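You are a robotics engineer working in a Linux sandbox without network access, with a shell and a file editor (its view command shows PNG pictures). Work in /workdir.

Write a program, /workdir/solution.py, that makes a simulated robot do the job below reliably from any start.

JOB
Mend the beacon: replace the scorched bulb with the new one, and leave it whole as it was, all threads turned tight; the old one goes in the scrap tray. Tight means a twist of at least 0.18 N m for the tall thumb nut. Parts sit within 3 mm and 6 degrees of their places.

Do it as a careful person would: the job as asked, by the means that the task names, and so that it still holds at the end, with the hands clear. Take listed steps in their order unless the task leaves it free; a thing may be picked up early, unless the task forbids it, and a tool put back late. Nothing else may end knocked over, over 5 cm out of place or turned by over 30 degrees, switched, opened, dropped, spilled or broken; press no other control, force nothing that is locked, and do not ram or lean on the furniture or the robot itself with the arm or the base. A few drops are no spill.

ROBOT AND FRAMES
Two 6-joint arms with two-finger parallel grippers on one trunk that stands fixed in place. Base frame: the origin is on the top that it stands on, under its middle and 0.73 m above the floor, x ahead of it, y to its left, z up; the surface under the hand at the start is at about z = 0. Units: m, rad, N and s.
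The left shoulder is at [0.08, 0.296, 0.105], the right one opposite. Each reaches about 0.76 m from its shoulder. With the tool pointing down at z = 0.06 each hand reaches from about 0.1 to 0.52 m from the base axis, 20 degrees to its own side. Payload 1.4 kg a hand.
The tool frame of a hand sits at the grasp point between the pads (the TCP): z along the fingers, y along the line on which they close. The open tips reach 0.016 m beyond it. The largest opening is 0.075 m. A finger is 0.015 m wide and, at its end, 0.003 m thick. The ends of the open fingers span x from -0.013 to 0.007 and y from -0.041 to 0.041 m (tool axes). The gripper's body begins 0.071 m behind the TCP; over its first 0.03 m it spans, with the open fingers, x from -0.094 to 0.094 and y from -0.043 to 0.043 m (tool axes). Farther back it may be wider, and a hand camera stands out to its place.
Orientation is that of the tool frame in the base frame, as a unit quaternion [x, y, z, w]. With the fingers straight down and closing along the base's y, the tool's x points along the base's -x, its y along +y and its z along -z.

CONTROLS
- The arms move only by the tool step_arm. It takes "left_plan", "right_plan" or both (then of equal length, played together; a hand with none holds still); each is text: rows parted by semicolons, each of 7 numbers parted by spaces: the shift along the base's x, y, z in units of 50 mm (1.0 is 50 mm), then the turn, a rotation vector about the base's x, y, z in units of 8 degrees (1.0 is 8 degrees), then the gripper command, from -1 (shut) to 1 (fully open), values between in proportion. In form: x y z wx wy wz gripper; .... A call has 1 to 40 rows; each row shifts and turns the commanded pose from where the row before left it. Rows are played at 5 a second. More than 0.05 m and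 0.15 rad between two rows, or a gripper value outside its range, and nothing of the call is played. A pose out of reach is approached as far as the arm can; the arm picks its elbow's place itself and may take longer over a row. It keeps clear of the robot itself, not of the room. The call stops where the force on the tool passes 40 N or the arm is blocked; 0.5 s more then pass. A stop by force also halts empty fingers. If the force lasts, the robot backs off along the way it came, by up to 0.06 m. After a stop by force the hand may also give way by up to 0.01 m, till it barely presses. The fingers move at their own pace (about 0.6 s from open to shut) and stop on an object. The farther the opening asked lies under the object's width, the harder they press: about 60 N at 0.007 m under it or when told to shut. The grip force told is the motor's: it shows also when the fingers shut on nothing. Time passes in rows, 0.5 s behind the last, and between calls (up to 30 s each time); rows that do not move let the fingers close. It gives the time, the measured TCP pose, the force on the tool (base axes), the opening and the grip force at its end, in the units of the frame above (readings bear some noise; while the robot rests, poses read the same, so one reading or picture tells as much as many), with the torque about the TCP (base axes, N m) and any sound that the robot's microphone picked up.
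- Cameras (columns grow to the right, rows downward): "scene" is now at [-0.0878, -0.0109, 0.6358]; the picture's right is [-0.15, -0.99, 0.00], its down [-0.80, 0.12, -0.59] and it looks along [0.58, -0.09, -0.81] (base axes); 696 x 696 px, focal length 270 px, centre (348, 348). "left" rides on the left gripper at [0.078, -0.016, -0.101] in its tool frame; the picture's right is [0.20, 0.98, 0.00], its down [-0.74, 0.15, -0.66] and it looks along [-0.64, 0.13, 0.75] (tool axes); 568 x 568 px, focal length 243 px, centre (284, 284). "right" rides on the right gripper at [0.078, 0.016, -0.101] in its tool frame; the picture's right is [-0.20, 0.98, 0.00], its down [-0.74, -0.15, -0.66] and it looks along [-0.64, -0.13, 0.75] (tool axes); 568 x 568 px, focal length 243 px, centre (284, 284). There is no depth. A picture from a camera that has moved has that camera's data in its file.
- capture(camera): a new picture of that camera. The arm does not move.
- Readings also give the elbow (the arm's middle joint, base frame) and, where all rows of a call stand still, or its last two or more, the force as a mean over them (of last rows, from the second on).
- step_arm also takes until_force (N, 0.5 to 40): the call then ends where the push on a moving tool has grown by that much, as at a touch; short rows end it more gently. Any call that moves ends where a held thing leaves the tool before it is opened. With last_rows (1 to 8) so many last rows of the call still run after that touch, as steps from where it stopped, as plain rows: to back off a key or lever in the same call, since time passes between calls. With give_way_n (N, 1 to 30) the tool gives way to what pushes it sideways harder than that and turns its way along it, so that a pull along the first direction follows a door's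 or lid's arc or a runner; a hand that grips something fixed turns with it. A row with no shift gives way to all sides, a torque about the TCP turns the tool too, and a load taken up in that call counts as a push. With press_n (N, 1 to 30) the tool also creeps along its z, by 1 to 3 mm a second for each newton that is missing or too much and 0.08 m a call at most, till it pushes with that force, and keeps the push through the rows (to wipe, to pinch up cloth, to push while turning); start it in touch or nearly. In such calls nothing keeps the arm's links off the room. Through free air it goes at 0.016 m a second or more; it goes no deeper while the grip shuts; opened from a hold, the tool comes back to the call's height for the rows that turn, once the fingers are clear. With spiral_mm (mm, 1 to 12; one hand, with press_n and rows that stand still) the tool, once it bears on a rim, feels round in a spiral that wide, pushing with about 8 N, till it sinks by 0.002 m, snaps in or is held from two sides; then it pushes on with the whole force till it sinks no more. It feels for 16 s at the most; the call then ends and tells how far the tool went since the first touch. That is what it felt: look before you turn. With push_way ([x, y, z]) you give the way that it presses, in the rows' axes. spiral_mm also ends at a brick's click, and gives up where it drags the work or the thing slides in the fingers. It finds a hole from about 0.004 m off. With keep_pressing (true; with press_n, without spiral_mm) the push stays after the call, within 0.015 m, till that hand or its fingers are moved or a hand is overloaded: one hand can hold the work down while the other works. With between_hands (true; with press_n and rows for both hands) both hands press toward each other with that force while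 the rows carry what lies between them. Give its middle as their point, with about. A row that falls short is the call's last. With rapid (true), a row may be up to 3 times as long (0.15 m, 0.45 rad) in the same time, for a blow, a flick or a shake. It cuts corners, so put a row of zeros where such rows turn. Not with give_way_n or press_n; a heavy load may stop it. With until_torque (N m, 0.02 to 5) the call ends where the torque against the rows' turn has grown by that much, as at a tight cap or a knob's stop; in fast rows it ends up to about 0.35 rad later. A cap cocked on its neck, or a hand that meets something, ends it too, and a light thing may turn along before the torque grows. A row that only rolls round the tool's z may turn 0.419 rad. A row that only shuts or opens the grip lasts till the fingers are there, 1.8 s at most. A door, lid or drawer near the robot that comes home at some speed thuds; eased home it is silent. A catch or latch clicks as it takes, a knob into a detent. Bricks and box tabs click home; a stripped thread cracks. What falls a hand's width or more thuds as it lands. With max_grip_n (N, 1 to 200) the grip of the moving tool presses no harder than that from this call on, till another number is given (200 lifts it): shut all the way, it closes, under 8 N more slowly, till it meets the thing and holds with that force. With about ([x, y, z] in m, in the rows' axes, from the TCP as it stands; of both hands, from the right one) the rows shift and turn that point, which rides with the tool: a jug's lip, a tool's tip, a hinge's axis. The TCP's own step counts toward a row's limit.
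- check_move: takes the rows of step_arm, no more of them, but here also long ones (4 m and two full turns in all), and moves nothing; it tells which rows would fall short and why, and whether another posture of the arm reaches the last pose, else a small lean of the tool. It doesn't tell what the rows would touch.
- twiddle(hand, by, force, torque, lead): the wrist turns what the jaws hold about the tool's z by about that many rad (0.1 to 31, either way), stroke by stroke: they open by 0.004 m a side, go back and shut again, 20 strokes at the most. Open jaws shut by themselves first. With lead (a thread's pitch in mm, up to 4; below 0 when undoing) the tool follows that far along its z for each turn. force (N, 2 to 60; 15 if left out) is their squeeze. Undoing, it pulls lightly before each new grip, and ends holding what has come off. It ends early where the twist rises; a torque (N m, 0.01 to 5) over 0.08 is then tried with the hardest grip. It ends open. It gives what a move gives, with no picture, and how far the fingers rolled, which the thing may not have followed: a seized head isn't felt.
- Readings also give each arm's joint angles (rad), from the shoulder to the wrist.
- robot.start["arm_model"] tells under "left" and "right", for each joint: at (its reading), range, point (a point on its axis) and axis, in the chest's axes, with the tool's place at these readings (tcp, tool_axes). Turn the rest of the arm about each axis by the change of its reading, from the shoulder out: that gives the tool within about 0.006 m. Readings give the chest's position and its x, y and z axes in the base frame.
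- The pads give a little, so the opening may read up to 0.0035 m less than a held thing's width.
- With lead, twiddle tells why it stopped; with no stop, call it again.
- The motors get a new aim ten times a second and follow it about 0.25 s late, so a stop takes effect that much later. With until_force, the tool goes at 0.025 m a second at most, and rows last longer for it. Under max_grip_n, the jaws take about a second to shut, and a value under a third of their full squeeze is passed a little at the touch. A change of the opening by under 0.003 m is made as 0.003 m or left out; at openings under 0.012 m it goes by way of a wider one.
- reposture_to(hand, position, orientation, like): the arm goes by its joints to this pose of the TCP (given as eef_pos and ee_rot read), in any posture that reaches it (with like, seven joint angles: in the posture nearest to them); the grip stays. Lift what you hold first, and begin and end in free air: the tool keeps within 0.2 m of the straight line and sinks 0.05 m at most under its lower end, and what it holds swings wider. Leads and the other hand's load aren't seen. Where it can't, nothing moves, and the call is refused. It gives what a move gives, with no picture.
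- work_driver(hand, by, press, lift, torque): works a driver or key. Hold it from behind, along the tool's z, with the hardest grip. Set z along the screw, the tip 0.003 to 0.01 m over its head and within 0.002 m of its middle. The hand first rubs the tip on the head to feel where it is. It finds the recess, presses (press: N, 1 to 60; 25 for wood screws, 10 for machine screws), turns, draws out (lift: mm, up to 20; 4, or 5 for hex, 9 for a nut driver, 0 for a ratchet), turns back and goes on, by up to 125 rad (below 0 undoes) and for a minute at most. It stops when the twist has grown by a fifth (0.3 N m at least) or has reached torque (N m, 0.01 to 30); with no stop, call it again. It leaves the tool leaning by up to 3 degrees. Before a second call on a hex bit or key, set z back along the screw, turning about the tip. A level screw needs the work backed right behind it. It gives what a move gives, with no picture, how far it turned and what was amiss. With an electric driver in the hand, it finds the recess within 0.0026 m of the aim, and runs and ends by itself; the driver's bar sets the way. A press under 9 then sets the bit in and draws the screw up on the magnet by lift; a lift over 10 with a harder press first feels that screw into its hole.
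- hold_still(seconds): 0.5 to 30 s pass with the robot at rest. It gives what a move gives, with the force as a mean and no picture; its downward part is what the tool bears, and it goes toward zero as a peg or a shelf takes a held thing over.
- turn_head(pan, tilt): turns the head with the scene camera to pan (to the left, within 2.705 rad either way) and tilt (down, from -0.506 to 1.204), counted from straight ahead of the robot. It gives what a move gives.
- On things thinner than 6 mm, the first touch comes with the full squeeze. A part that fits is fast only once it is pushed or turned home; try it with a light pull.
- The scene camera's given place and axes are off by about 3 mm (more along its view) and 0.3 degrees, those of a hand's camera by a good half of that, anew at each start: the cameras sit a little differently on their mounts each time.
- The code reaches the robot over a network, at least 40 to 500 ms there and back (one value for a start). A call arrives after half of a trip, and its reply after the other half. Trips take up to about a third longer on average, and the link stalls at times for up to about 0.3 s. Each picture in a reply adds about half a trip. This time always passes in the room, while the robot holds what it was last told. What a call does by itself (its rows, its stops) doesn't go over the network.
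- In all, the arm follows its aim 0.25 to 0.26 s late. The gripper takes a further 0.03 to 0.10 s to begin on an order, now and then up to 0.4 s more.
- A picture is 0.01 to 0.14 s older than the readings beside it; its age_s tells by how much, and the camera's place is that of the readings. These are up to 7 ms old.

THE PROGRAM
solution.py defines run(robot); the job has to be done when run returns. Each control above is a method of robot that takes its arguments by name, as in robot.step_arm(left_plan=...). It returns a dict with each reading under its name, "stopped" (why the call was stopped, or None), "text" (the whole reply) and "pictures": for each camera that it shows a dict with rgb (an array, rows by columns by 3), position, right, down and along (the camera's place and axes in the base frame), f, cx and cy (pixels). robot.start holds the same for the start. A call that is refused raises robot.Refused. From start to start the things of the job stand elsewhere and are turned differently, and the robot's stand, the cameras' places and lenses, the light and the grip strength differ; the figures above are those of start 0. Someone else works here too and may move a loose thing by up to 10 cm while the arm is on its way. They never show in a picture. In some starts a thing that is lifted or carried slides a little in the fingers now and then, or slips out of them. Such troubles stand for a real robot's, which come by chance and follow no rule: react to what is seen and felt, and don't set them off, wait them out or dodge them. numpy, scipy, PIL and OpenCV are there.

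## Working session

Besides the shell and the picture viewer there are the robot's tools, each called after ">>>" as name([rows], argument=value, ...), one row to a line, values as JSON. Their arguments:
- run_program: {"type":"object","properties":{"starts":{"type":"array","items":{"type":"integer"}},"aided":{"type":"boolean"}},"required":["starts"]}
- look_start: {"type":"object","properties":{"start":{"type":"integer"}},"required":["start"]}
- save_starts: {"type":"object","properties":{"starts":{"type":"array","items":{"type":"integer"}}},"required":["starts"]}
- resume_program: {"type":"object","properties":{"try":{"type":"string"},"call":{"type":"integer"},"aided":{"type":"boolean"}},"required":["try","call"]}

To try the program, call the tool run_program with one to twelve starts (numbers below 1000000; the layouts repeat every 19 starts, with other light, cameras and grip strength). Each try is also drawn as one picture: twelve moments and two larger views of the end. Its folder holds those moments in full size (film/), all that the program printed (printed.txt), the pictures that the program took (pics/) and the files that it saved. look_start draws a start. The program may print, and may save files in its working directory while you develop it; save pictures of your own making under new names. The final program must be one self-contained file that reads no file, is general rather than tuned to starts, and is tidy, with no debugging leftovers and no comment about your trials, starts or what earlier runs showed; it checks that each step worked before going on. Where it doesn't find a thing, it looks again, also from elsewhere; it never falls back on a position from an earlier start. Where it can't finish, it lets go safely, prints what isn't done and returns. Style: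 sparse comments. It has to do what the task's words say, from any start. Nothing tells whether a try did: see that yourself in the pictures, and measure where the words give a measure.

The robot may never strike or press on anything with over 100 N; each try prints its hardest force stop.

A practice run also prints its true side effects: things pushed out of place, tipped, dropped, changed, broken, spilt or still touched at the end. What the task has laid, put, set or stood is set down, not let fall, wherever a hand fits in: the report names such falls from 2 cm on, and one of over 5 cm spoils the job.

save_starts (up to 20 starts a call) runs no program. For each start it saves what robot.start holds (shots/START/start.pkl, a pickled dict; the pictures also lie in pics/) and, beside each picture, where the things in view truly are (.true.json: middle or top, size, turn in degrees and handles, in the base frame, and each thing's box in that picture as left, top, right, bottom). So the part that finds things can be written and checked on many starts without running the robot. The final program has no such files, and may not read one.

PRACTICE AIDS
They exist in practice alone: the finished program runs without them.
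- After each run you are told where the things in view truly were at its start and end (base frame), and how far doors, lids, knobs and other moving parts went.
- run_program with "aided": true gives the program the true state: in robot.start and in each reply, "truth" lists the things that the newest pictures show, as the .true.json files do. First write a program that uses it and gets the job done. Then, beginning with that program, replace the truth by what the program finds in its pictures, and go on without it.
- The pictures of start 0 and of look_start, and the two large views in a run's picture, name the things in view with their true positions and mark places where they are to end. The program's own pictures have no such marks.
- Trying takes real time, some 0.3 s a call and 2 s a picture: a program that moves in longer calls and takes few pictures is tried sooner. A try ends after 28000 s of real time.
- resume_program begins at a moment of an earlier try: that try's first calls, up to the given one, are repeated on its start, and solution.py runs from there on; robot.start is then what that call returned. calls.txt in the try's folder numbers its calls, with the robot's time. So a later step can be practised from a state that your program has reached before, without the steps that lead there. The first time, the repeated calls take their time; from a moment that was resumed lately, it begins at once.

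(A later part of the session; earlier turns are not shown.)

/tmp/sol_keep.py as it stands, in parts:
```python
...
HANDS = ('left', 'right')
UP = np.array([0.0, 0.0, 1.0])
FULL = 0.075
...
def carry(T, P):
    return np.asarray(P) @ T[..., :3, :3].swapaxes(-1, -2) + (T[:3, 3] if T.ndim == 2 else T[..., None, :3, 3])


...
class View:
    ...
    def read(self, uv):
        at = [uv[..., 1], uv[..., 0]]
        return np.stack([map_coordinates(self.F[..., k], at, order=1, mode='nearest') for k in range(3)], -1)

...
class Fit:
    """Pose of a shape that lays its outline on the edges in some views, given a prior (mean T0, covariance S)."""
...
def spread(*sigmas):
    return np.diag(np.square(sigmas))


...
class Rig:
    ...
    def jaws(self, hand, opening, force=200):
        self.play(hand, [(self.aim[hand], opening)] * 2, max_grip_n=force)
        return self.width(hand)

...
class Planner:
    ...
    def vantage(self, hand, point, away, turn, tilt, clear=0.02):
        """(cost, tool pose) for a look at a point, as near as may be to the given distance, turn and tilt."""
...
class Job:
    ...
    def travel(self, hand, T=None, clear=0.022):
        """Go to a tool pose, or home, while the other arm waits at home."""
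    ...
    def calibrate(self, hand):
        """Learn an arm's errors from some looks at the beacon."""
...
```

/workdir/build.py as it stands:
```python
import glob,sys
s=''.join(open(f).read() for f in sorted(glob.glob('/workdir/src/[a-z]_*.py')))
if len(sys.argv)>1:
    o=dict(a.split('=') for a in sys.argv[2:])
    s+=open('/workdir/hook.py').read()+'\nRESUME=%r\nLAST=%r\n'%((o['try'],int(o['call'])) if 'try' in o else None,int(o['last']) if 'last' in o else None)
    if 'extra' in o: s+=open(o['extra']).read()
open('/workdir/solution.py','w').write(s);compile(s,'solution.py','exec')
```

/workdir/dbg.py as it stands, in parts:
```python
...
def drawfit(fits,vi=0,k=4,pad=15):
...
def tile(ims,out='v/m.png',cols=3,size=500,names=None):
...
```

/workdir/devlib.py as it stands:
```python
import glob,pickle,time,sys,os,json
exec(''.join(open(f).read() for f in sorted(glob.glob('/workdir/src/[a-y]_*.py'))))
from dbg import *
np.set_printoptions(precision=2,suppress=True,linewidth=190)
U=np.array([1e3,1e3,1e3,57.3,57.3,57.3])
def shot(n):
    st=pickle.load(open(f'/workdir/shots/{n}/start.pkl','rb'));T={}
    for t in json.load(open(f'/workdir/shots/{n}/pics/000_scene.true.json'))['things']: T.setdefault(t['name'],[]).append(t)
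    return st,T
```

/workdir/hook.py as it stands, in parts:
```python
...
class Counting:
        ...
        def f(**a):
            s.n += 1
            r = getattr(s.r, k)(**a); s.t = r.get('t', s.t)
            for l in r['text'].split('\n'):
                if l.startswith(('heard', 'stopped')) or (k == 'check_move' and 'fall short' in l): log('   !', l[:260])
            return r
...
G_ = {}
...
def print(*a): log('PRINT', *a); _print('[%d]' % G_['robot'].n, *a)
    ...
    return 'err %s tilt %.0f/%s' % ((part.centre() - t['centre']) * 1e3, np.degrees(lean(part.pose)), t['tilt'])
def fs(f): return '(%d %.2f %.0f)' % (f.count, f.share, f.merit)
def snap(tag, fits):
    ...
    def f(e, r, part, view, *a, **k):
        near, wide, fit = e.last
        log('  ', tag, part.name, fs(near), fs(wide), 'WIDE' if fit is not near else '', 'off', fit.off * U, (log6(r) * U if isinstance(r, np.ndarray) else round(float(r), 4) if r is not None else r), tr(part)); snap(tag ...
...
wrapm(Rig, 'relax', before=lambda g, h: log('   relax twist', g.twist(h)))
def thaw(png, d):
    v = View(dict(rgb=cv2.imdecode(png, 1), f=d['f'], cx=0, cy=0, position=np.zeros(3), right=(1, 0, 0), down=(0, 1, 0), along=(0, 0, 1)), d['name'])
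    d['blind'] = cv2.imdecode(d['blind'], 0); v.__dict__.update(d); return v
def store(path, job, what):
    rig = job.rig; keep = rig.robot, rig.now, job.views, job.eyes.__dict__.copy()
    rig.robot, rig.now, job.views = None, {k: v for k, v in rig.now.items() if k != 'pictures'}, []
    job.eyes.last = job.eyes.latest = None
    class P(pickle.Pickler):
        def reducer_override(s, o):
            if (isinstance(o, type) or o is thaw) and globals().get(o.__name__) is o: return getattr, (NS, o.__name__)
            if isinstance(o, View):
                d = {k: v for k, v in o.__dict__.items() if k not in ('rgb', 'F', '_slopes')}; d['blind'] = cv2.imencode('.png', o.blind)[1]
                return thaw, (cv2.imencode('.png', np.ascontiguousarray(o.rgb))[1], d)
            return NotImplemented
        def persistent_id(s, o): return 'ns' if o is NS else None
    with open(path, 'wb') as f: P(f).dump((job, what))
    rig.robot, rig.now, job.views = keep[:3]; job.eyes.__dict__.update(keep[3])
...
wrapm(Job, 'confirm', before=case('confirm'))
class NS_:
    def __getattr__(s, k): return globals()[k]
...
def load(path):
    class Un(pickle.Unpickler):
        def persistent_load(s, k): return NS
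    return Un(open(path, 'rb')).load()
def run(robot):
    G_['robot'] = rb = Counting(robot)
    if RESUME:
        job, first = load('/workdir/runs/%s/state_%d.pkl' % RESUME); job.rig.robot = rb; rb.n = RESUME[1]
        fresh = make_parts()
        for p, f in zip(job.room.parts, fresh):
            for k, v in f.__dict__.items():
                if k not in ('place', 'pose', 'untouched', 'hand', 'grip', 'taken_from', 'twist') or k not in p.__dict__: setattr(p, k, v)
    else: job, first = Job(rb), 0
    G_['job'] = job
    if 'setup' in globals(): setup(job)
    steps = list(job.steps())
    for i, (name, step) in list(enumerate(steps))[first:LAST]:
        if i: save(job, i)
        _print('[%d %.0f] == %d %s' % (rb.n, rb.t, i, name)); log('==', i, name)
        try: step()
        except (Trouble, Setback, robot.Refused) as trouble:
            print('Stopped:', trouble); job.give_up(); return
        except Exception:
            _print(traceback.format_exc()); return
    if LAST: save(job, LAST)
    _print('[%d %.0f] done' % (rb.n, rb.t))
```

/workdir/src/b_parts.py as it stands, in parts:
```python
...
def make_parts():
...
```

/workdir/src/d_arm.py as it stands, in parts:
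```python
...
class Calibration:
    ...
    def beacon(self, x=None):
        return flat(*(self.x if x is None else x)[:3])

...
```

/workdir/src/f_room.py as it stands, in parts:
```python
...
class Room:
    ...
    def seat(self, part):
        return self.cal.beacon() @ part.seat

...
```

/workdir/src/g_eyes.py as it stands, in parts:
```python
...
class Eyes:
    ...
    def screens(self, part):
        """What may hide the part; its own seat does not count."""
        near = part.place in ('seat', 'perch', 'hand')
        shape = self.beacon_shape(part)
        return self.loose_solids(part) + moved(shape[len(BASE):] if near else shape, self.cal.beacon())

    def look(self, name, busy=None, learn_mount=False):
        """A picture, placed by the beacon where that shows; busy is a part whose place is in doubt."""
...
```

```bash
cd /workdir && awk 'NR>=222 && NR<=385' runs/021_start2/trace.txt | grep -v 'beacon .* True' | cut -c1-170
```

```text
[256 755] travel right (0.241,0.008,0.127 h-21 t11)
[258 758]    in_hand lens (108 0.57 60) (109 0.58 60)  off [-0.  -0.1  0.  -0.3 -0.1  0. ] 0.0002 err [ 3.5 -3.4  0.4] tilt 0/3
[261 768]    settle [ 0.3  0.5  0.2  0.1 -0.1  0.1]
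[262 771]    creep () [ 0.1  0.9  1.  -0.   0.1 -0.1] [-3.1, -5.3, -2.7]
[265 783]    settle [-0.2  0.3  2.1  0.1 -0.1  0.1]
[266 783]    in_hand lens (82 0.42 40) (99 0.54 52) WIDE off [-0.3 -1.1  1.2  1.  -0.2 -0. ] 0.0035 err [ 5.5 -4.  -0.9] tilt 7/3
[269 796]    settle [ 0.9  0.8  1.1  0.3 -0.  -0.3]
[270 796]    in_hand lens (107 0.57 59) (107 0.57 57)  off [ 0.   0.  -0.1  0.2  0.2 -0. ] 0.0002 err [ 6.  -4.8 -0.5] tilt 0/3
[272 805]    settle [-0.2 -0.1  0.   0.1 -0.2 -0.2]
[273 805]    in_hand lens (105 0.56 59) (106 0.57 59)  off [-0.1 -0.   0.1  0.2  0.1 -0. ] 0.0002 err [ 5.4 -4.7 -0.6] tilt 0/3
[274 810]    creep (2, 0.002) [ 0.  -1.2  1.9  0.1  0.1 -0. ] [1.3, 6.1, 4.7]
[275 813]    creep (4, 0.002) [-0.7 -1.1  1.3 -0.1 -0.  -0. ] [-2.4, -1.1, 2.2]
[276 813]    in_hand lens (90 0.48 48) (98 0.52 56)  off [-0.1 -0.1  0.4  1.  -0.4 -0. ] 0.0008 err [ 5.  -3.5 -0.8] tilt 1/5
[276 813]    relax twist -0.05
[278 817]    jaws [0.061] 0.0609 0.1
[280 819]    seated lens (98 0.55 58) (98 0.55 58)  off [ 0.6  0.2 -0.3  1.2 -0.3  0. ] [ 0.6  0.2 -0.3  1.2 -0.3  0. ] err [ 6.4 -3.4 -1.8] tilt 0/5
[280 819] == 11 fit the guard
[280 819] travel left (0.216,0.200,0.124 h20 t14)
[280 819] travel right home
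[283 828]    jaws [0.032] 0.0324 0.1
[284 828]    refind guard (169 0.75 98) (151 0.67 95)  off [-0.4 -0.3  0.2 -0.1 -0.2 -0. ] 1.0 err [ 4.1 -0.7  1.1] tilt 0/0
[286 837]    creep () [-0.4  0.1 -1.2 -0.1 -0.   0. ] [0.1, 0.7, -1.0]
[287 841]    creep () [-0.1  0.5  1.3 -0.1 -0.3  0. ] [0.1, -0.5, 3.0]
[288 843]    jaws [0.0, 30.0] 0.0165 26.3
[289 845] travel left (0.244,0.010,0.173 h-121 t15)
[291 850]    in_hand guard (171 0.73 99) (172 0.73 98)  off [-0.1  1.1  0.7  0.5 -0.2  0.4] 0.0015 err [ 3.2 -2.6  1.9] tilt 1/1
[294 859]    settle [ 0.4  0.2  1.4 -0.  -0.1 -0.2]
[295 863]    creep () [-0.3 -4.5  0.8 -0.9  0.1 -0.2] [2.2, -4.2, 1.7]
[298 874]    settle [ 0.2  2.4 -1.   0.3 -0.   0.1]
[299 874]    in_hand guard (143 0.79 90) (134 0.75 84)  off [ 0.1 -0.2 -0.6 -0.1 -0.3  0.3] 0.0008 err [ 3.2 -2.1  1. ] tilt 0/0
[302 887]    settle [-0.7  0.5 -0.4  0.   0.1 -0.1]
[303 887]    in_hand guard (140 0.78 91) (145 0.78 94)  off [ 0.9 -0.6 -0.  -0.4 -0.8 -0.1] 0.0014 err [ 3.  -2.1  1. ] tilt 1/1
[306 900]    settle [-0.2  0.5  0.8  0.  -0.1 -0.2]
[307 900]    in_hand guard (143 0.79 94) (142 0.78 94)  off [ 0.4 -0.1 -0.  -0.1 -0.3  0.2] 0.0005 err [ 2.5 -2.1  1.1] tilt 0/0
[308 905]    creep (2, 0.002) [ 1.3  5.   0.3  0.9 -0.5  0.2] [3.1, -3.9, 5.3]
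[309 908]    creep (4, 0.002) [ 0.3  4.6  7.6  0.5 -0.7  0.2] [-1.6, 5.5, 5.2]
[310 908]    in_hand guard (72 0.40 16) (101 0.68 62) WIDE off [ 0.5 -1.4 -0.5 -1.3 -1.  -0.9] 0.0153 err [ 2.1 -2.3 -6.3] tilt 9/7
[310 908]    relax twist -0.03
[312 913]    jaws [0.032] 0.0324 0.0
[314 915]    seated guard (90 0.54 48) (90 0.54 48)  off [ 0.8 -1.1 -0.4 -0.2 -0.7  0.3] [ 0.8 -1.1 -0.4 -0.2 -0.7  0.3] err [ 4.2 -5.  -7.6] tilt 0/6
[314 915] == 12 fit and tighten a thumb nut
[314 915] travel left (0.337,0.238,0.076 h-119 t-14)
[316 921]    jaws [0.0396] 0.0393 0.1
[317 921]    beacon left False (7 0.58 5) [-0.7 -0.7 -0.6 -0.1  0.1 -0. ]
[317 921]    refind thumb nut (60 1.00 42) (60 1.00 42)  off [-0.4  0.4  0.5 -0.1  0.1 -0. ] 1.0 err [ 4.  -1.   0.8] tilt 0/0
[319 929]    creep () [-1.5  1.  -1.5 -0.   0.3 -0.2] [-0.5, 1.3, -0.7]
[320 933]    creep () [-2.4  1.1 -0.3  0.1  0.2 -0. ] [-0.8, 0.1, -0.5]
[321 936]    jaws [0.0, 20.0] 0.0249 16.1
[322 938] travel left (0.244,0.074,0.092 h69 t-14)
[324 944]    in_hand thumb nut (49 0.79 31) (52 0.88 31)  off [ 0.2  0.5  0.4 -0.2  0.2  0. ] 0.0008 err [ 2.1 -2.3  2.4] tilt 1/1
[328 960]    settle [-1.1  0.2 -0.  -0.   0.1 -0.1]
[329 960]    in_hand thumb nut (44 0.72 26) (43 0.73 25)  off [ 0.  -0.   0.  -0.2  0.1 -0. ] 0.0001 err [ 2.2 -2.4  1.6] tilt 0/0
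[330 966]    settle [-0.1 -0.   0.3 -0.  -0.1 -0.3]
[331 966]    in_hand thumb nut (48 0.79 28) (47 0.78 27)  off [-0.1 -0.2  0.1 -0.3  0.2 -0. ] 0.0003 err [ 2.4 -2.8  1.8] tilt 0/0
[334 980]    settle [ 0.2  0.2  0.4  0.  -0.1  0. ]
[335 980]    in_hand thumb nut (47 0.77 29) (48 0.77 30)  off [-0.1 -0.1  0.  -0.2  0.1  0. ] 0.0002 err [ 2.7 -2.7  1.5] tilt 0/1
[336 986]    creep (2, 0.002) [ 0.1  0.4  1.3  0.3 -0.1  0.1] [-0.8, -0.2, 2.7]
[337 988]    creep (4, 0.002) [ 0.1  0.7  0.9  0.4 -0.3  0.1] [2.3, -0.5, 7.8]
[338 988]    in_hand thumb nut (44 0.73 26) (40 0.69 24)  off [ 0. -0.  0. -0.  0. -0.] 0.0001 err [ 2.7 -2.4  1.7] tilt 0/0
[339 992]    relax twist 0.08
[341 995]    jaws [0.0396] 0.0399 0.1
[343 996]    seated thumb nut (55 0.83 36) (55 0.83 36)  off [-0.2  0.4  0.6 -0.2  0.1  0. ] [-0.2  0.4  0.6 -0.2  0.1  0. ] err [ 3.1 -2.1  0.2] tilt 0/0
[343 996] travel left (0.243,0.072,0.103 h67 t-0)
[345 1001]    jaws [0.0376] 0.0369 0.2
[348 1004]    creep () [-1.1  1.  -0.6 -0.  -0.1 -0.2] [-0.8, 0.5, 0.4]
[349 1007]    creep () [-2.   1.6 -1.3  0.   0.1  0.1] [-1.5, 0.7, -0.7]
[360 1099] strokes left [ 66.8 -27.2] 34.4 twist 0.34 w 0.0249 20.4
[362 1103]    jaws [0.0186] 0.0246 52.7
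[363 1104]    ! stopped in row 2 (left hand): the torque grew by the amount asked; the commanded pose is now the measured one
[364 1106]    relax twist 0.46
[366 1108]    jaws [0.0376] 0.0375 0.0
[368 1110]    seated thumb nut (62 0.91 43) (62 0.91 43)  off [-0.1 -0.1  1.9  0.2 -0.2 -0. ] [-0.1 -0.1  1.9  0.2 -0.2 -0. ] err [ 3.1 -2.1 -0.3] tilt 0/0
[368 1110] == 13 fit and tighten a thumb nut
[368 1110] travel left (0.320,0.162,0.078 h-96 t7)
[370 1118]    jaws [0.0396] 0.0405 0.0
[371 1118]    refind thumb nut (58 0.92 41) (59 0.92 41)  off [-1.2 -1.1 -0.   0.   0.   0. ] 1.0 err [ 4.  -0.7  1.3] tilt 0/0
[373 1126]    creep () [-1.5  0.8  0.  -0.   0.3  0.8] [-2.3, 0.7, -2.6]
[374 1130]    creep () [-0.7  0.8  0.5 -0.1  0.1  0.8] [-1.0, 1.5, -0.9]
[375 1132]    jaws [0.0, 20.0] 0.0249 16.0
[376 1135] travel left (0.241,-0.054,0.093 h-70 t7)
[378 1138]    in_hand thumb nut (59 0.84 39) (61 0.87 41)  off [ 0.3 -0.2  0.3 -0.2  0.6  0. ] 0.0007 err [ 0.5 -1.6  1.9] tilt 1/0
[382 1152]    settle [-0.  -0.7  2.  -0.   0.1 -0.3]
[383 1152]    in_hand thumb nut (60 0.86 39) (60 0.86 39)  off [-0.1 -0.  -0.1 -0.   0.4 -0. ] 0.0003 err [ 0.8 -0.4  2.3] tilt 1/1
[386 1165]    settle [-0.4 -0.1  1.7 -0.5 -0.4  0. ]
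[387 1165]    in_hand thumb nut (62 0.89 40) (61 0.86 39)  off [-0.3  0.   0.1 -0.   0.6 -0. ] 0.0005 err [ 0.7 -0.5  2.1] tilt 0/2
[390 1178]    settle [ 0.3  0.1  1.4 -0.1 -0.1  0.1]
[391 1178]    in_hand thumb nut (60 0.86 39) (58 0.83 38)  off [ 0.1 -0.1  0.  -0.1 -0.2  0. ] 0.0002 err [ 1.1 -0.5  2. ] tilt 0/2
[392 1183]    creep (2, 0.002) [-0.2  0.2 10.  -0.9 -0.3  0.2] [1.7, -2.6, 12.5]
[393 1186]    creep () [-0.2  0.9  0.9 -0.3 -0.2 -0. ] [0.0, 1.8, 4.2]
[395 1194]    settle [ 0.3  0.3  0.8  0.2 -0.1  0.1]
[396 1194]    in_hand thumb nut (63 0.90 37) (58 0.83 37)  off [ 0.4 -0.1  0.6 -0.2 -0.4  0. ] 0.0008 err [ 1.1 -1.1  2.4] tilt 0/3
[398 1203]    settle [ 0.3  0.   1.2 -0.   0.   0.3]
[399 1203]    in_hand thumb nut (62 0.89 38) (59 0.84 37)  off [ 0.3 -0.  -0.  -0.2 -0.9 -0. ] 0.0007 err [ 0.2 -1.   2.7] tilt 1/3
[402 1216]    settle [ 0.4 -0.4  1.8 -0.3 -0.5  0. ]
[403 1216]    in_hand thumb nut (58 0.83 38) (57 0.84 37)  off [ 0.2  0.  -0.  -0.  -0.6 -0. ] 0.0004 err [ 0.2 -0.7  1.7] tilt 1/2
[404 1221]    creep (2, 0.002) [ 1.1 -0.1  9.3 -0.8 -0.5 -0.1] [-1.1, 1.7, 12.4]
[405 1224]    creep () [ 0.2 -0.8  1.  -0.3 -0.3 -0.2] [-2.1, 5.4, 5.8]
[406 1228]    settle [-0.2  0.   1.1 -0.2  0.3 -0.3]
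[407 1228]    in_hand thumb nut (58 0.84 38) (57 0.84 37)  off [-0.  -0.   0.2 -0.2 -0.2 -0. ] 0.0003 err [ 0.8 -1.3  1.7] tilt 1/2
[408 1234]    creep (2, 0.002) [-1.1 -0.   9.6 -0.7  0.1 -0.3] [0.8, -3.0, 14.2]
[409 1236]    creep () [-1.1  0.   1.1 -0.5  0.1 -0.1] [-2.4, 4.2, 4.9]
[412 1248]    settle [ 0.5 -0.6  1.2 -0.4 -0.2 -0.1]
[413 1248]    in_hand thumb nut (56 0.82 36) (55 0.81 35)  off [ 0.2 -0.   0.2 -0.  -0.3 -0. ] 0.0004 err [ 0.2 -1.   1.8] tilt 1/3
[416 1261]    settle [ 0.9 -0.1  1.6 -0.2 -0.  -0. ]
[417 1261]    in_hand thumb nut (58 0.84 37) (54 0.77 36)  off [-0.1 -0.1  0.  -0.1 -0.  -0. ] 0.0001 err [ 1.  -0.9  1.8] tilt 0/3
[420 1274]    settle [-0.1 -0.6  1.3 -0.3 -0.1  0.1]
[421 1274]    in_hand thumb nut (54 0.81 36) (53 0.78 34)  off [ 0.   0.   0.1  0.1 -0.3  0. ] 0.0002 err [ 0.6 -0.6  1.8] tilt 1/3
[422 1279]    creep (2, 0.002) [ 0.1  0.7  9.7 -0.7 -0.1 -0.2] [0.1, 1.1, 12.1]
[423 1282]    creep () [-0.7  1.   1.5  0.2  0.1  0.1] [1.0, 1.1, 7.7]
[426 1293]    settle [-1.6  2.2  1.3  0.3  0.2 -0.2]
[427 1293]    in_hand thumb nut (56 0.84 36) (56 0.82 36)  off [-0.   0.   0.3  0.1 -0.2  0. ] 0.0004 err [ 0.8 -1.2  2.6] tilt 0/3
[430 1307]    settle [-0.7  1.4  1.6  0.2  0.2 -0. ]
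[431 1307]    in_hand thumb nut (58 0.84 37) (56 0.81 36)  off [-0.1  0.   0.2 -0.  -0.1 -0. ] 0.0002 err [ 0.1 -0.8  2. ] tilt 0/3
[434 1320]    settle [-1.4  0.7  1.9 -0.   0.3 -0.1]
[435 1320]    in_hand thumb nut (57 0.83 37) (57 0.84 36)  off [-0.  -0.   0.1  0.  -0.2  0. ] 0.0002 err [ 0.4 -0.3  2.3] tilt 0/3
[436 1325]    creep (2, 0.002) [-0.5  1.8  9.9 -0.4 -0.1 -0.2] [0.3, -0.5, 14.8]
[437 1328]    creep () [-0.8  0.7  1.9  0.2  0.1 -0.2] [3.0, -5.2, 10.0]
[440 1339]    settle [ 0.4 -0.9  1.5 -0.3 -0.1  0.1]
[441 1339]    in_hand thumb nut (58 0.85 35) (51 0.75 33)  off [ 0.2 -0.1  0.3 -0.1 -0.1  0. ] 0.0004 err [ 0.1 -0.6  3. ] tilt 0/4
[444 1352]    settle [ 0.1 -0.6  1.5 -0.6 -0.   0.1]
[445 1352]    in_hand thumb nut (58 0.84 37) (58 0.84 36)  off [ 0.4 -0.  -0.  -0.  -1.   0. ] 0.0007 err [ 0.4 -0.4  3. ] tilt 2/4
[448 1365]    settle [ 0.6 -0.8  1.8 -0.2 -0.  -0.2]
[449 1365]    in_hand thumb nut (55 0.79 35) (55 0.80 34)  off [ 0.1 -0.1  0.1 -0.  -0.4  0. ] 0.0003 err [-0.1 -1.2  2. ] tilt 1/3
[450 1370]    creep (2, 0.002) [-0.5 -0.1  8.5 -1.1 -0.  -0.2] [-2.5, 3.6, 11.4]
[451 1373]    creep () [ 0.2 -0.3  0.2 -0.1  0.2 -0.1] [-1.7, 3.4, 6.2]
```

```bash
cd /workdir && f=runs/021_start2/fits; python - <<'E'
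import cv2,glob,sys
sys.path.insert(0,'/workdir')
from dbg import tile
fs=[glob.glob('/workdir/runs/021_start2/fits/%04d_*'%n)[-1] for n in (242,258,266,273,276,280,307,310,314)]
tile([cv2.imread(f)[...,::-1] for f in fs],cols=3,size=600,names=[f.split('/')[-1] for f in fs])
E
cat > show.py <<'E'
import cv2,glob,sys
from dbg import tile
run=glob.glob('/workdir/runs/%03d_*'%int(sys.argv[1]))[0]
fs=[f for n in sys.argv[2:] for f in sorted(glob.glob(run+'/fits/%04d_*'%int(n)))]
tile([cv2.imread(f)[...,::-1] for f in fs],cols=3 if len(fs)!=4 else 2,size=520,names=[f.split('/')[-1] for f in fs])
E
```

```text
(no output)
```

View /workdir/v/m.png

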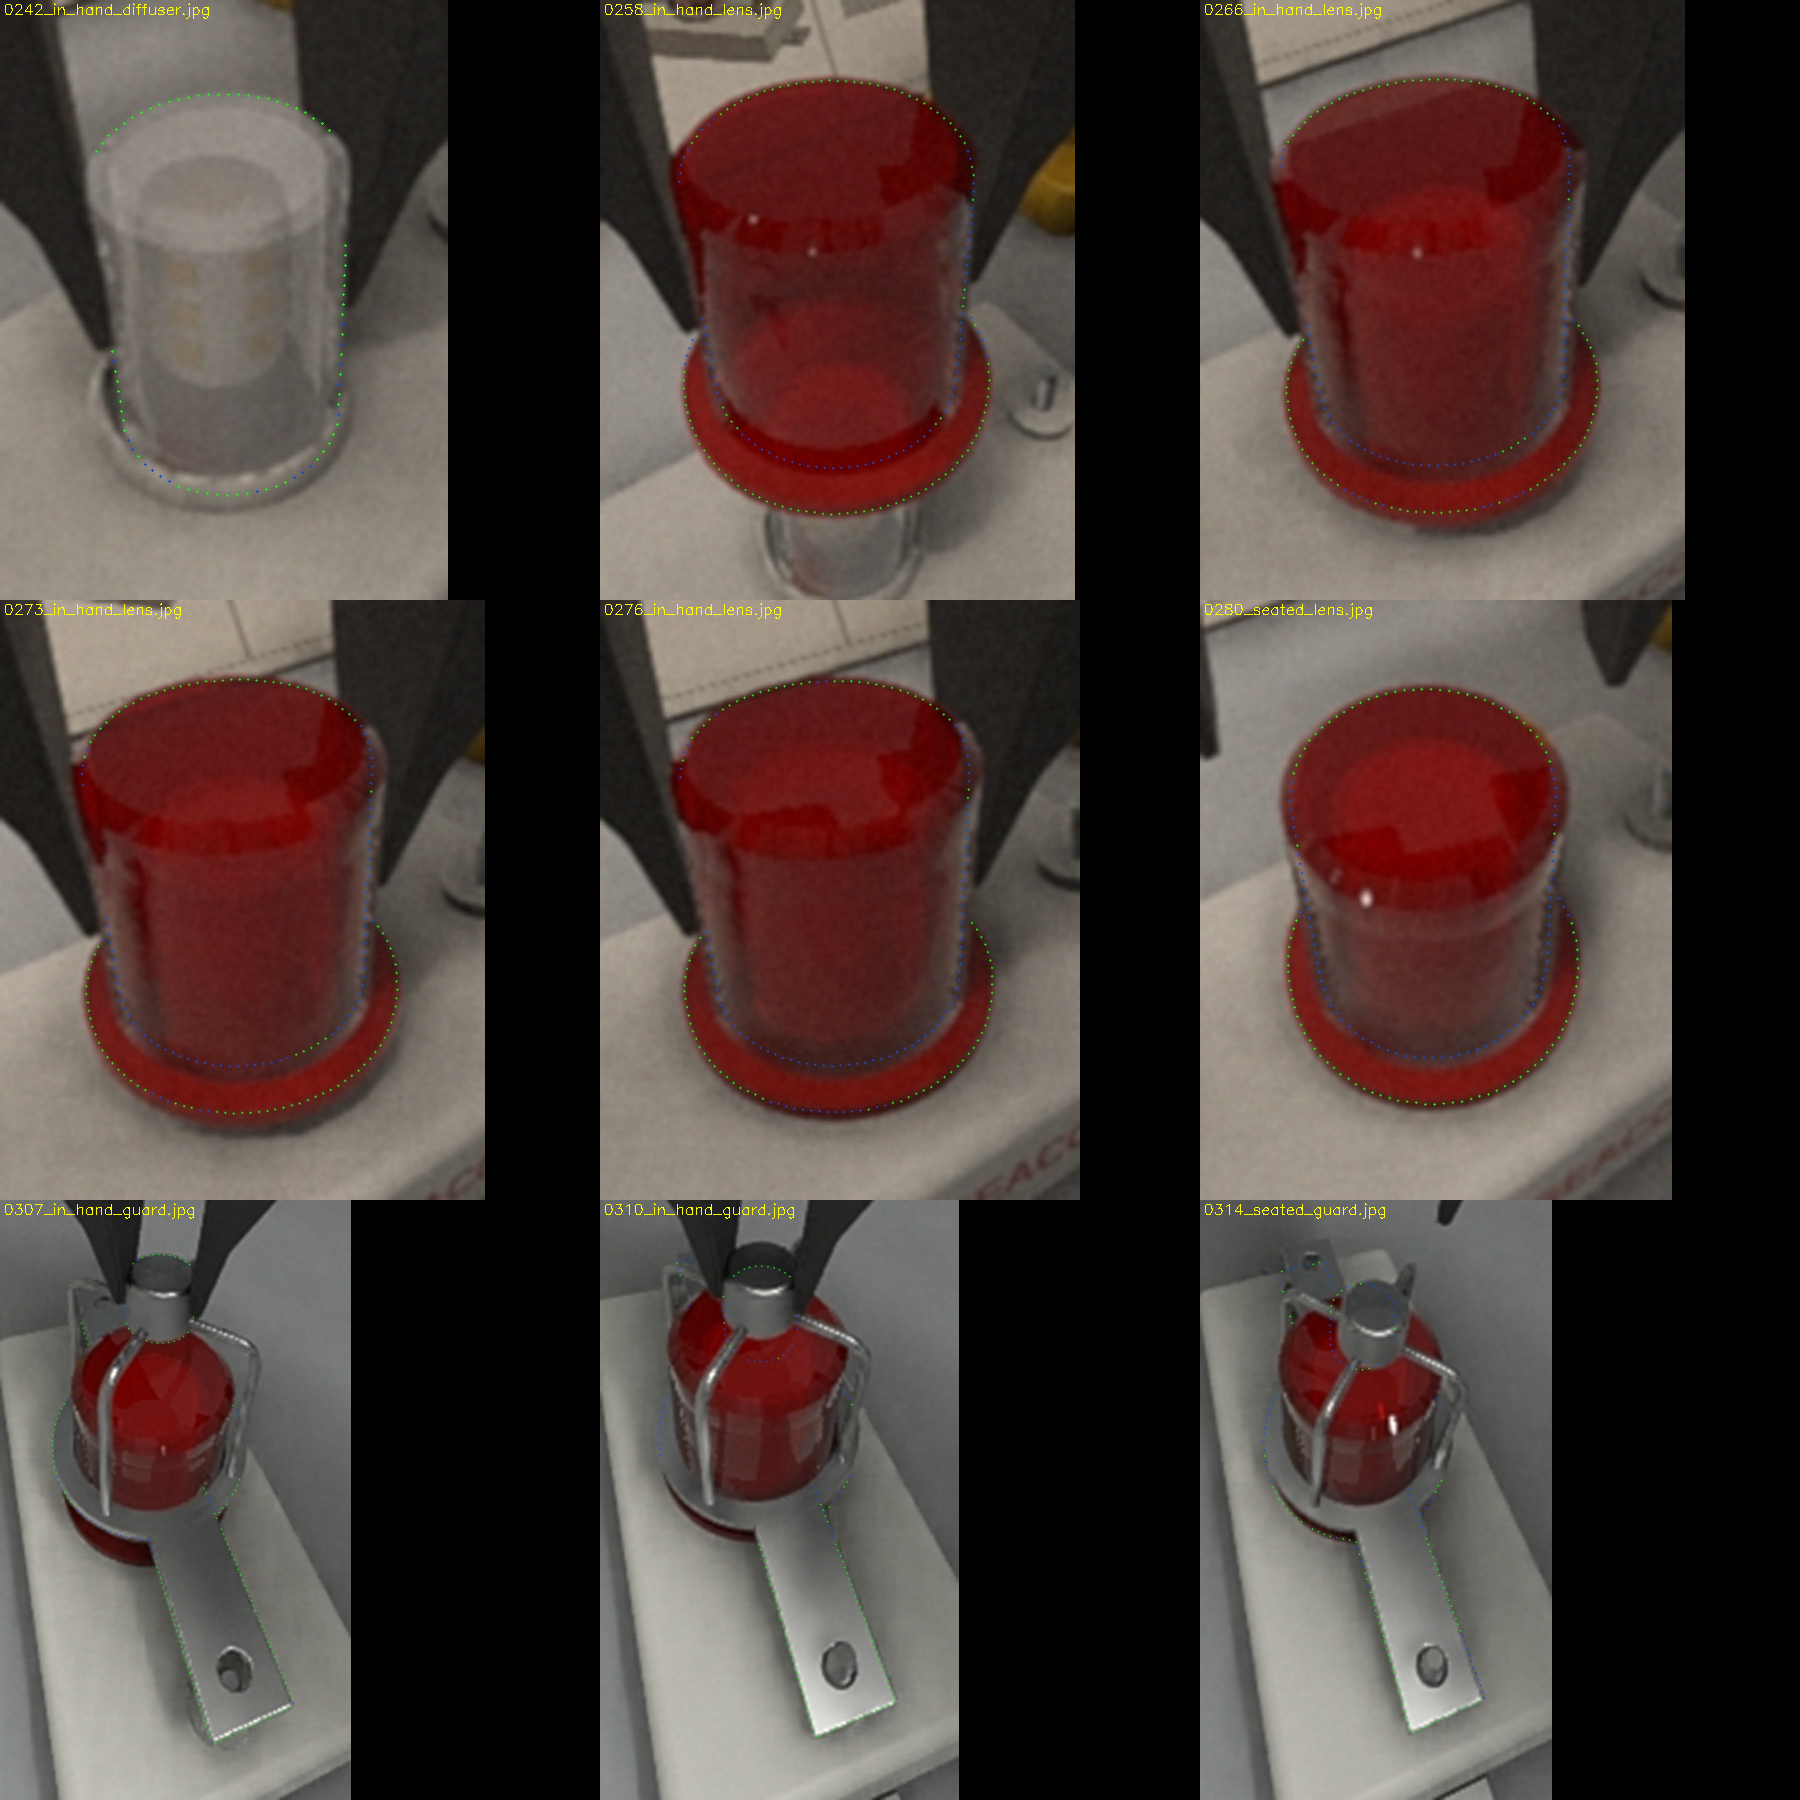

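```bash
cd /workdir && cat > x_views.py <<'E'

def tour(job, tag, z):
    for hand in HANDS:
        job.calibrate(hand); job.rig.jaws(hand, FULL)
        for away, turn, tilt in [(0.07, -0.9, 0.15), (0.07, 0.7, 0.15), (0.05, 0, 0.5), (0.06, 0.3, 0.7)]:
            c, T = job.plan.vantage(hand, carry(job.cal.beacon(), z * UP), away, turn, tilt, 0.012)
            if np.isinf(c): continue
            try: job.travel(hand, T, 0.015)
            except Setback as e: print(e); continue
            v = job.eyes.look(hand); os.makedirs('tour', exist_ok=True)
            store('tour/%04d_%s.pkl' % (G_['robot'].n, tag), job, v)
def setup(job):
    old = Job.steps
    def steps(self):
        for i, (n, s) in enumerate(old(self)):
            def f(i=i, s=s):
                if i in (4, 5, 6, 7): tour(self, {4: 'guard', 5: 'lens', 6: 'diffuser', 7: 'old'}[i], {4: 0.07, 5: 0.06, 6: 0.055, 7: 0.05}[i])
                s()
                if i == 7: tour(self, 'base', 0.04)
                if i == 8: tour(self, 'new', 0.05)
            yield n, f
    Job.steps = steps
E
python build.py dev last=9 extra=x_views.py
```

```text
(no output)
```

>>> run_program(starts=[5,8,13], aided=true)

```text
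start 5: the program ran to its end; ended at 950 s after 384 calls; force stops 0; side effects: none; picture: runs/022_start5/film.png
truly, at the start (base frame, m): red lens middle [0.34, 0.01, 0.055], turned -90.0 degrees; wire guard middle [0.34, 0.01, 0.067], turned -90.0 degrees; new bulb middle [0.169, 0.005, 0.01], turned 11.0 degrees; tall thumb nut middle [0.34, 0.074, 0.049], turned -90.0 degrees; tall thumb nut middle [0.34, -0.054, 0.049], turned -90.0 degrees; scrap tray inside top [0.45, -0.19, 0.004], turned -90.0 degrees; standby battery middle [0.44, 0.405, 0.029], turned -90.0 degrees; scrap tray middle [0.45, -0.19, 0.013], turned -90.0 degrees; red clamp bar middle [0.325, 0.425, 0.005], turned -90.0 degrees; standby battery middle [0.44, 0.465, 0.029], turned -90.0 degrees; clear fuse cover middle [0.235, 0.43, 0.015], turned -90.0 degrees; brass thumb nut middle [0.235, 0.53, 0.009], turned 90.0 degrees; leaflet middle [0.626, 0.041, 0.133], turned -91.0 degrees; brass thumb nut middle [0.235, 0.59, 0.009], turned 90.0 degrees
truly, at the end (base frame, m): clear diffuser middle [0.145, 0.022, 0.024], turned -73.0 degrees; red lens middle [0.205, -0.103, 0.027], turned -23.0 degrees; wire guard middle [0.337, 0.224, 0.036], turned -15.0 degrees; new bulb middle [0.34, 0.01, 0.048], turned 110.0 degrees; tall thumb nut middle [0.224, 0.081, 0.014], turned 117.0 degrees; tall thumb nut middle [0.329, -0.176, 0.014], turned -22.0 degrees; scorched bulb middle [0.446, -0.189, 0.024], turned -24.0 degrees; scrap tray inside top [0.45, -0.19, 0.004], turned -90.0 degrees; scrap tray middle [0.45, -0.19, 0.013], turned -90.0 degrees; clear fuse cover middle [0.235, 0.43, 0.015], turned -90.0 degrees; red clamp bar middle [0.325, 0.425, 0.005],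 turned -90.0 degrees; leaflet middle [0.626, 0.041, 0.133], turned -91.0 degrees; standby battery middle [0.44, 0.405, 0.029], turned -90.0 degrees; brass thumb nut middle [0.235, 0.53, 0.009], turned 90.0 degrees; standby battery middle [0.44, 0.465, 0.029], turned -90.0 degrees; brass thumb nut middle [0.235, 0.59, 0.009], turned 90.0 degrees
[0 0] == 0 find the things
[5 7] == 1 stand the new bulb up
[62 148] == 2 take off the thumb nut
[93 281] == 3 take off the thumb nut
[123 412] == 4 take off the guard
[160 491] == 5 take off the lens
[196 567] == 6 take off the diffuser
[234 648] == 7 put the scorched bulb in the tray
[265] bring the scorched bulb to the tray: the tray has moved
[288] bring the scorched bulb to the tray: the tray has moved
[336 848] == 8 fit the new bulb
[384 950] done

start 8: the program ran to its end; ended at 790 s after 322 calls; force stops 0; side effects: none; picture: runs/022_start8/film.png
truly, at the start (base frame, m): red lens middle [0.24, 0.01, 0.055], turned -90.0 degrees; wire guard middle [0.24, 0.01, 0.067], turned -90.0 degrees; new bulb middle [0.331, 0.21, 0.01], turned -94.0 degrees; tall thumb nut middle [0.24, 0.074, 0.049], turned -90.0 degrees; tall thumb nut middle [0.24, -0.054, 0.049], turned -90.0 degrees; scrap tray inside top [0.35, -0.19, 0.004], turned -90.0 degrees; standby battery middle [0.34, 0.405, 0.029], turned -90.0 degrees; scrap tray middle [0.35, -0.19, 0.013], turned -90.0 degrees; standby battery middle [0.34, 0.465, 0.029], turned -90.0 degrees; red clamp bar middle [0.225, 0.425, 0.005], turned -90.0 degrees; clear fuse cover middle [0.135, 0.43, 0.015], turned -90.0 degrees; leaflet middle [0.529, 0.01, 0.133], turned -90.0 degrees; brass thumb nut middle [0.135, 0.53, 0.009], turned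 90.0 degrees; brass thumb nut middle [0.135, 0.59, 0.009], turned 90.0 degrees; leaflet middle [0.529, 0.7, 0.133], turned -90.0 degrees
truly, at the end (base frame, m): clear diffuser middle [0.131, -0.102, 0.024], turned 18.0 degrees; red lens middle [0.206, -0.181, 0.027], turned -69.0 degrees; wire guard middle [0.336, 0.256, 0.036], turned 19.0 degrees; new bulb middle [0.24, 0.01, 0.048], turned 30.0 degrees; tall thumb nut middle [0.119, 0.062, 0.014], turned -57.0 degrees; tall thumb nut middle [0.318, 0.16, 0.014], turned -58.0 degrees; scorched bulb middle [0.346, -0.194, 0.024], turned -21.0 degrees; scrap tray middle [0.35, -0.19, 0.013], turned -90.0 degrees; standby battery middle [0.34, 0.405, 0.029], turned -90.0 degrees; red clamp bar middle [0.225, 0.425, 0.005], turned -90.0 degrees; clear fuse cover middle [0.135, 0.43, 0.015], turned -90.0 degrees; leaflet middle [0.529, 0.01, 0.133], turned -90.0 degrees; standby battery middle [0.34, 0.465, 0.029], turned -90.0 degrees; brass thumb nut middle [0.135, 0.53, 0.009], turned 90.0 degrees; brass thumb nut middle [0.135, 0.59, 0.009], turned 90.0 degrees
[0 0] == 0 find the things
[5 6] == 1 stand the new bulb up
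[36 76] == 2 take off the thumb nut
[64 192] == 3 take off the thumb nut
[98 341] == 4 take off the guard
[144 436] == 5 take off the lens
[180 510] == 6 take off the diffuser
[217 584] == 7 put the scorched bulb in the tray
[274 694] == 8 fit the new bulb
[322 790] done

start 13: the program ran to its end; ended at 962 s after 371 calls; force stops 0; side effects: none; picture: runs/022_start13/film.png
truly, at the start (base frame, m): red lens middle [0.24, 0.01, 0.055], turned -90.0 degrees; wire guard middle [0.24, 0.01, 0.067], turned -90.0 degrees; new bulb middle [0.294, 0.186, 0.01], turned 130.0 degrees; tall thumb nut middle [0.24, 0.074, 0.049], turned -90.0 degrees; tall thumb nut middle [0.24, -0.054, 0.049], turned -90.0 degrees; scrap tray inside top [0.35, -0.19, 0.004], turned -90.0 degrees; standby battery middle [0.34, 0.405, 0.029], turned -90.0 degrees; scrap tray middle [0.35, -0.19, 0.013], turned -90.0 degrees; standby battery middle [0.34, 0.465, 0.029], turned -90.0 degrees; red clamp bar middle [0.225, 0.425, 0.005], turned -90.0 degrees; leaflet middle [0.521, 0.015, 0.133], turned -91.0 degrees; clear fuse cover middle [0.135, 0.43, 0.015], turned -90.0 degrees; brass thumb nut middle [0.135, 0.53, 0.009], turned 90.0 degrees; brass thumb nut middle [0.135, 0.59, 0.009], turned 90.0 degrees; leaflet middle [0.529, 0.7, 0.133], turned -90.0 degrees
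truly, at the end (base frame, m): clear diffuser middle [0.119, 0.104, 0.024], turned -74.0 degrees; red lens middle [0.115, -0.085, 0.027], turned -6.0 degrees; wire guard middle [0.238, 0.214, 0.036], turned 57.0 degrees; new bulb middle [0.24, 0.01, 0.048], turned 141.0 degrees; tall thumb nut middle [0.339, 0.235, 0.014], turned 2.0 degrees; tall thumb nut middle [0.318, 0.156, 0.014], turned -62.0 degrees; scrap tray middle [0.35, -0.19, 0.013], turned -90.0 degrees; standby battery middle [0.34, 0.405, 0.029], turned -90.0 degrees; red clamp bar middle [0.225, 0.425, 0.005], turned -90.0 degrees; clear fuse cover middle [0.135, 0.43, 0.015], turned -90.0 degrees; leaflet middle [0.521, 0.015, 0.133], turned -91.0 degrees; standby battery middle [0.34, 0.465, 0.029], turned -90.0 degrees; brass thumb nut middle [0.135, 0.53, 0.009], turned 90.0 degrees; brass thumb nut middle [0.135, 0.59, 0.009], turned 90.0 degrees
[0 0] == 0 find the things
[5 7] == 1 stand the new bulb up
[48] bring the new bulb to the table: the new bulb has moved
[56] bring the new bulb to the table: the new bulb is no longer there
[88 221] == 2 take off the thumb nut
[117 346] == 3 take off the thumb nut
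[151 494] == 4 take off the guard
[188 578] == 5 take off the lens
[224 655] == 6 take off the diffuser
[262 734] == 7 put the scorched bulb in the tray
[318 842] == 8 fit the new bulb
[371 961] done
```

```bash
cd /workdir; for d in $(ls -d runs/* | tail -3); do echo $d; ls $d/tour | wc -l; stat -c '%y' $d/state_5.pkl $d/trace.txt; done
```

```text
runs/022_start13
48
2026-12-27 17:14:32.027958044 +0000
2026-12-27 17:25:38.934192350 +0000
runs/022_start5
48
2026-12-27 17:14:35.617583241 +0000
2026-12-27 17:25:15.154193418 +0000
runs/022_start8
48
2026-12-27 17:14:35.837868112 +0000
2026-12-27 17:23:34.302197947 +0000
```

```bash
cd /workdir; cat >> devlib.py <<'E'
_h=open('/workdir/hook.py').read()
exec(_h[_h.index('def thaw'):_h.index('def store')]);exec(_h[_h.index('class NS_'):_h.index('def run(')])
def case(path):
    job,a=load(path)
    for p,f in zip(job.room.parts,make_parts()):
        for k,v in f.__dict__.items():
            if k not in ('place','pose','untouched','hand','grip','taken_from','twist') or k not in p.__dict__: setattr(p,k,v)
    return job,a
def fs(f): return '(%d %.2f %.0f)'%(f.count,f.share,f.merit)
E
awk '/== 1 /,/== 2 /' runs/022_start13/trace.txt | grep -v 'beacon .* True' | cut -c1-190 | tail -52; awk '/== 7 /,/== 8 /' runs/022_start5/trace.txt | grep -v 'beacon .* True' | cut -c1-170 | grep -A3 -B3 -E 'PRINT|pop'
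```

```text
[25 59]    jaws [0.0, 28.0] 0.0183 26.1
[26 61] travel left (0.118,-0.050,0.068 h-81 t4)
[28 67]    in_hand new bulb (42 0.64 24) (20 0.35 9)  off [-0.2  0.3 -0.2  0.5 -0.1  0. ] 0.0006 err [-0.5 -3.4 -0.1] tilt 83/82
[31 73]    creep (2.5,) [-0.4  2.4 -1.   0.4  0.   0.1] [-0.7, 1.0, 1.3]
[31 73]    relax twist 0.03
[33 75]    jaws [0.034] 0.0345 0.1
[35 78]    refind new bulb (54 0.74 35) (58 0.76 37)  off [ 2.9 -0.4  2.6 -0.1 -0.9 -0. ] 1.0 err [-0.4 -3.4 -0.4] tilt 90/90
[36 85]    jaws [0.075] 0.0751 0.1
[36 85] travel right (0.199,-0.063,0.189 h60 t29)
[36 85] travel left home
[39 92] travel right (0.202,0.002,0.164 h8 t17)
[41 96] travel right (0.253,-0.026,0.155 h111 t17)
[43 101] travel right (0.213,-0.038,0.137 h60 t29)
[45 104] travel right (0.115,-0.042,0.066 h99 t-22)
[47 109]    jaws [0.034] 0.0345 0.0
[48 109]    refind new bulb (29 0.42 11) (55 0.80 34) WIDE off [ 0.   1.8 -0.4  0.7 -0.1 -0. ] 1.0 err [ 5.1 -0.7  1.2] tilt 91/90
[48 109] PRINT bring the new bulb to the table: the new bulb has moved
[48 109]    relax twist -0.02
[50 116]    jaws [0.0445] 0.0444 0.1
[51 117]    anchor right [ 0.2 -1.1 -2.8 -0.2  0.1 -0. ]
[52 118] travel left (0.120,-0.041,0.068 h-81 t13)
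[52 118] travel right home
[55 133]    jaws [0.034] 0.0345 0.1
[56 133]    refind new bulb (2 0.02 -15) (13 0.23 -3)  off [ 0.4  0.1 -0.4  0.  -0.4  0. ] 0.0 err [11.1 56.3  1.2] tilt 91/90
[56 133] PRINT bring the new bulb to the table: the new bulb is no longer there
[56 133]    relax twist 0.03
[58 138]    jaws [0.0445] 0.0444 0.1
[59 142]    anchor left [ 0.8 -0.1 -1.7  0.2  0.  -0. ]
[60 142]    sightings left [(np.float64(0.41), [0.352, -0.078, 0.01]), (np.float64(0.26), [0.266, -0.122, 0.02]), (np.float64(0.17), [0.186, -0.254, 0.01])]
[60 142] travel left (0.328,-0.070,0.091 h-18 t17)
[62 147] confirm new bulb False lost err [11.1 56.3  1.2] tilt 91/90
[62 147] travel left (0.244,-0.109,0.101 h-30 t17)
[64 153] confirm new bulb False lost err [11.1 56.3  1.2] tilt 91/90
[64 153] travel left home
[66 161]    sightings scene [(np.float64(0.7), [0.118, -0.112, 0.01]), (np.float64(0.14), [0.424, -0.233, 0.01]), (np.float64(0.05), [0.575, -0.286, 0.01])]
[66 161] travel left (0.109,-0.102,0.094 h-48 t9)
[68 168] travel left (0.123,-0.100,0.094 h-116 t9)
[70 173] confirm new bulb True table err [ 5.6 -1.9 -0.2] tilt 90/90
[70 173] travel right (0.117,-0.096,0.065 h88 t-28)
[70 173] travel left home
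[73 190]    jaws [0.034] 0.0345 0.1
[74 190]    refind new bulb (38 0.57 21) (45 0.68 27)  off [-0.4  0.6  0.   0.   1.3 -0. ] 1.0 err [ 5.5 -1.8  0.4] tilt 90/90
[76 197]    creep () [ 1.1 -0.4  0.6  0.   0.1 -0.1] [0.0, 1.8, -0.5]
[77 201]    creep () [-0.2 -1.6  0.5 -0.3  0.1 -0.2] [-1.3, -4.7, 0.7]
[78 203]    jaws [0.0, 28.0] 0.0186 26.9
[79 205] travel right (0.122,0.011,0.081 h105 t52)
[81 208]    in_hand new bulb (40 0.62 28) (35 0.47 17)  off [-0.2  0.7  0.   0.3  0.2 -0. ] 0.0008 err [3.5 2.2 1. ] tilt 11/12
[84 216]    creep (2.5,) [ 0.  -2.3 -0.  -0.6  0.3 -0.3] [0.1, -2.0, 3.2]
[84 216]    relax twist 0.02
[86 219]    jaws [0.034] 0.0345 0.1
[88 221]    refind new bulb (50 0.52 22) (79 0.77 44) WIDE off [-1.3  0.2  0.9  1.4 -1.1  0. ] 1.0 err [3.  0.9 1.1] tilt 2/0
[88 221] == 2 take off the thumb nut
[258 695]    creep () [ 2.1  0.4 -1.8  0.  -0.1 -0.1] [4.6, 5.9, 1.2]
[259 698]    creep () [ 0.   1.6 -0.5 -0.   0.   0.1] [-4.3, -4.5, -2.7]
[260 700]    jaws [0.0, 18.0] 0.0187 14.4
[261 703]    ! heard: pop
[261 703]    creep () [ 1.4  1.1 -1.4  0.1 -0.   0.1] [3.3, 6.4, 2.1]
[261 703] travel right (0.446,-0.195,0.086 h15 t8)
[263 707]    beacon right False (28 0.97 20) [ 1.7 -2.8 -1.2 -0.3 -0.2  0.2]
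[263 707]    in_hand scorched bulb (57 0.86 35) (57 0.85 35)  off [ 1.3  0.9  0.9  0.6 -1.  -0. ] 0.0023 err [-8.7 -8.2 -1.1] tilt 2/1
[265 707] PRINT bring the scorched bulb to the tray: the tray has moved
[266 712]    anchor right [ 0.1  0.5  0.5 -0.  -0.   0.1]
[267 713] travel right (0.316,-0.260,0.081 h9 t8)
[269 716]    in_hand scorched bulb (57 0.86 38) (59 0.87 39)  off [-0.1  0.   0.1 -0.   0.1  0. ] 0.0002 err [-8.9 -5.6  0.3] tilt 2/1
--
[284 748] travel right (0.441,-0.195,0.087 h15 t16)
[286 751]    beacon right False (23 0.85 16) [ 0.9 -3.4 -1.1 -0.4 -0.2  0.3]
[286 751]    in_hand scorched bulb (55 0.73 38) (60 0.78 40)  off [ 0.5  0.2  0.6  0.4 -0.6 -0. ] 0.0011 err [-8.4 -6.2 -1.8] tilt 3/2
[288 751] PRINT bring the scorched bulb to the tray: the tray has moved
[289 756]    anchor right [ 0.4 -0.5  0.2  0.  -0.1  0.1]
[290 757] travel right (0.318,-0.260,0.082 h9 t12)
[292 760]    in_hand scorched bulb (60 0.79 40) (62 0.84 41)  off [ 0.   0.   0.1  0.3 -0.3 -0. ] 0.0003 err [-9.8 -3.6  1.1] tilt 1/3
```

```bash
cd /workdir && cat > t_tour.py <<'E'
from devlib import *
tag=sys.argv[1];k={'guard':2,'lens':3,'diffuser':4,'old':5,'new':6}[tag]
ims=[];names=[]
for f in sorted(glob.glob('runs/022_*/tour/*_%s.pkl'%tag))[int(sys.argv[2])::int(sys.argv[3])]:
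    job,v=case(f);p=job.room.parts[k]
    fit=Fit([v],p.shape,job.room.seat(p),spread(*[1e-6]*6),job.eyes.screens(p),reaches=(3,))
    ims.append(drawfit(fit,k=6,pad=10));names.append(f[9:17]+f.split('/')[-1][:4])
tile(ims,cols=3,size=620,names=names)
E
python t_tour.py lens 0 3
```

```text
(no output)
```

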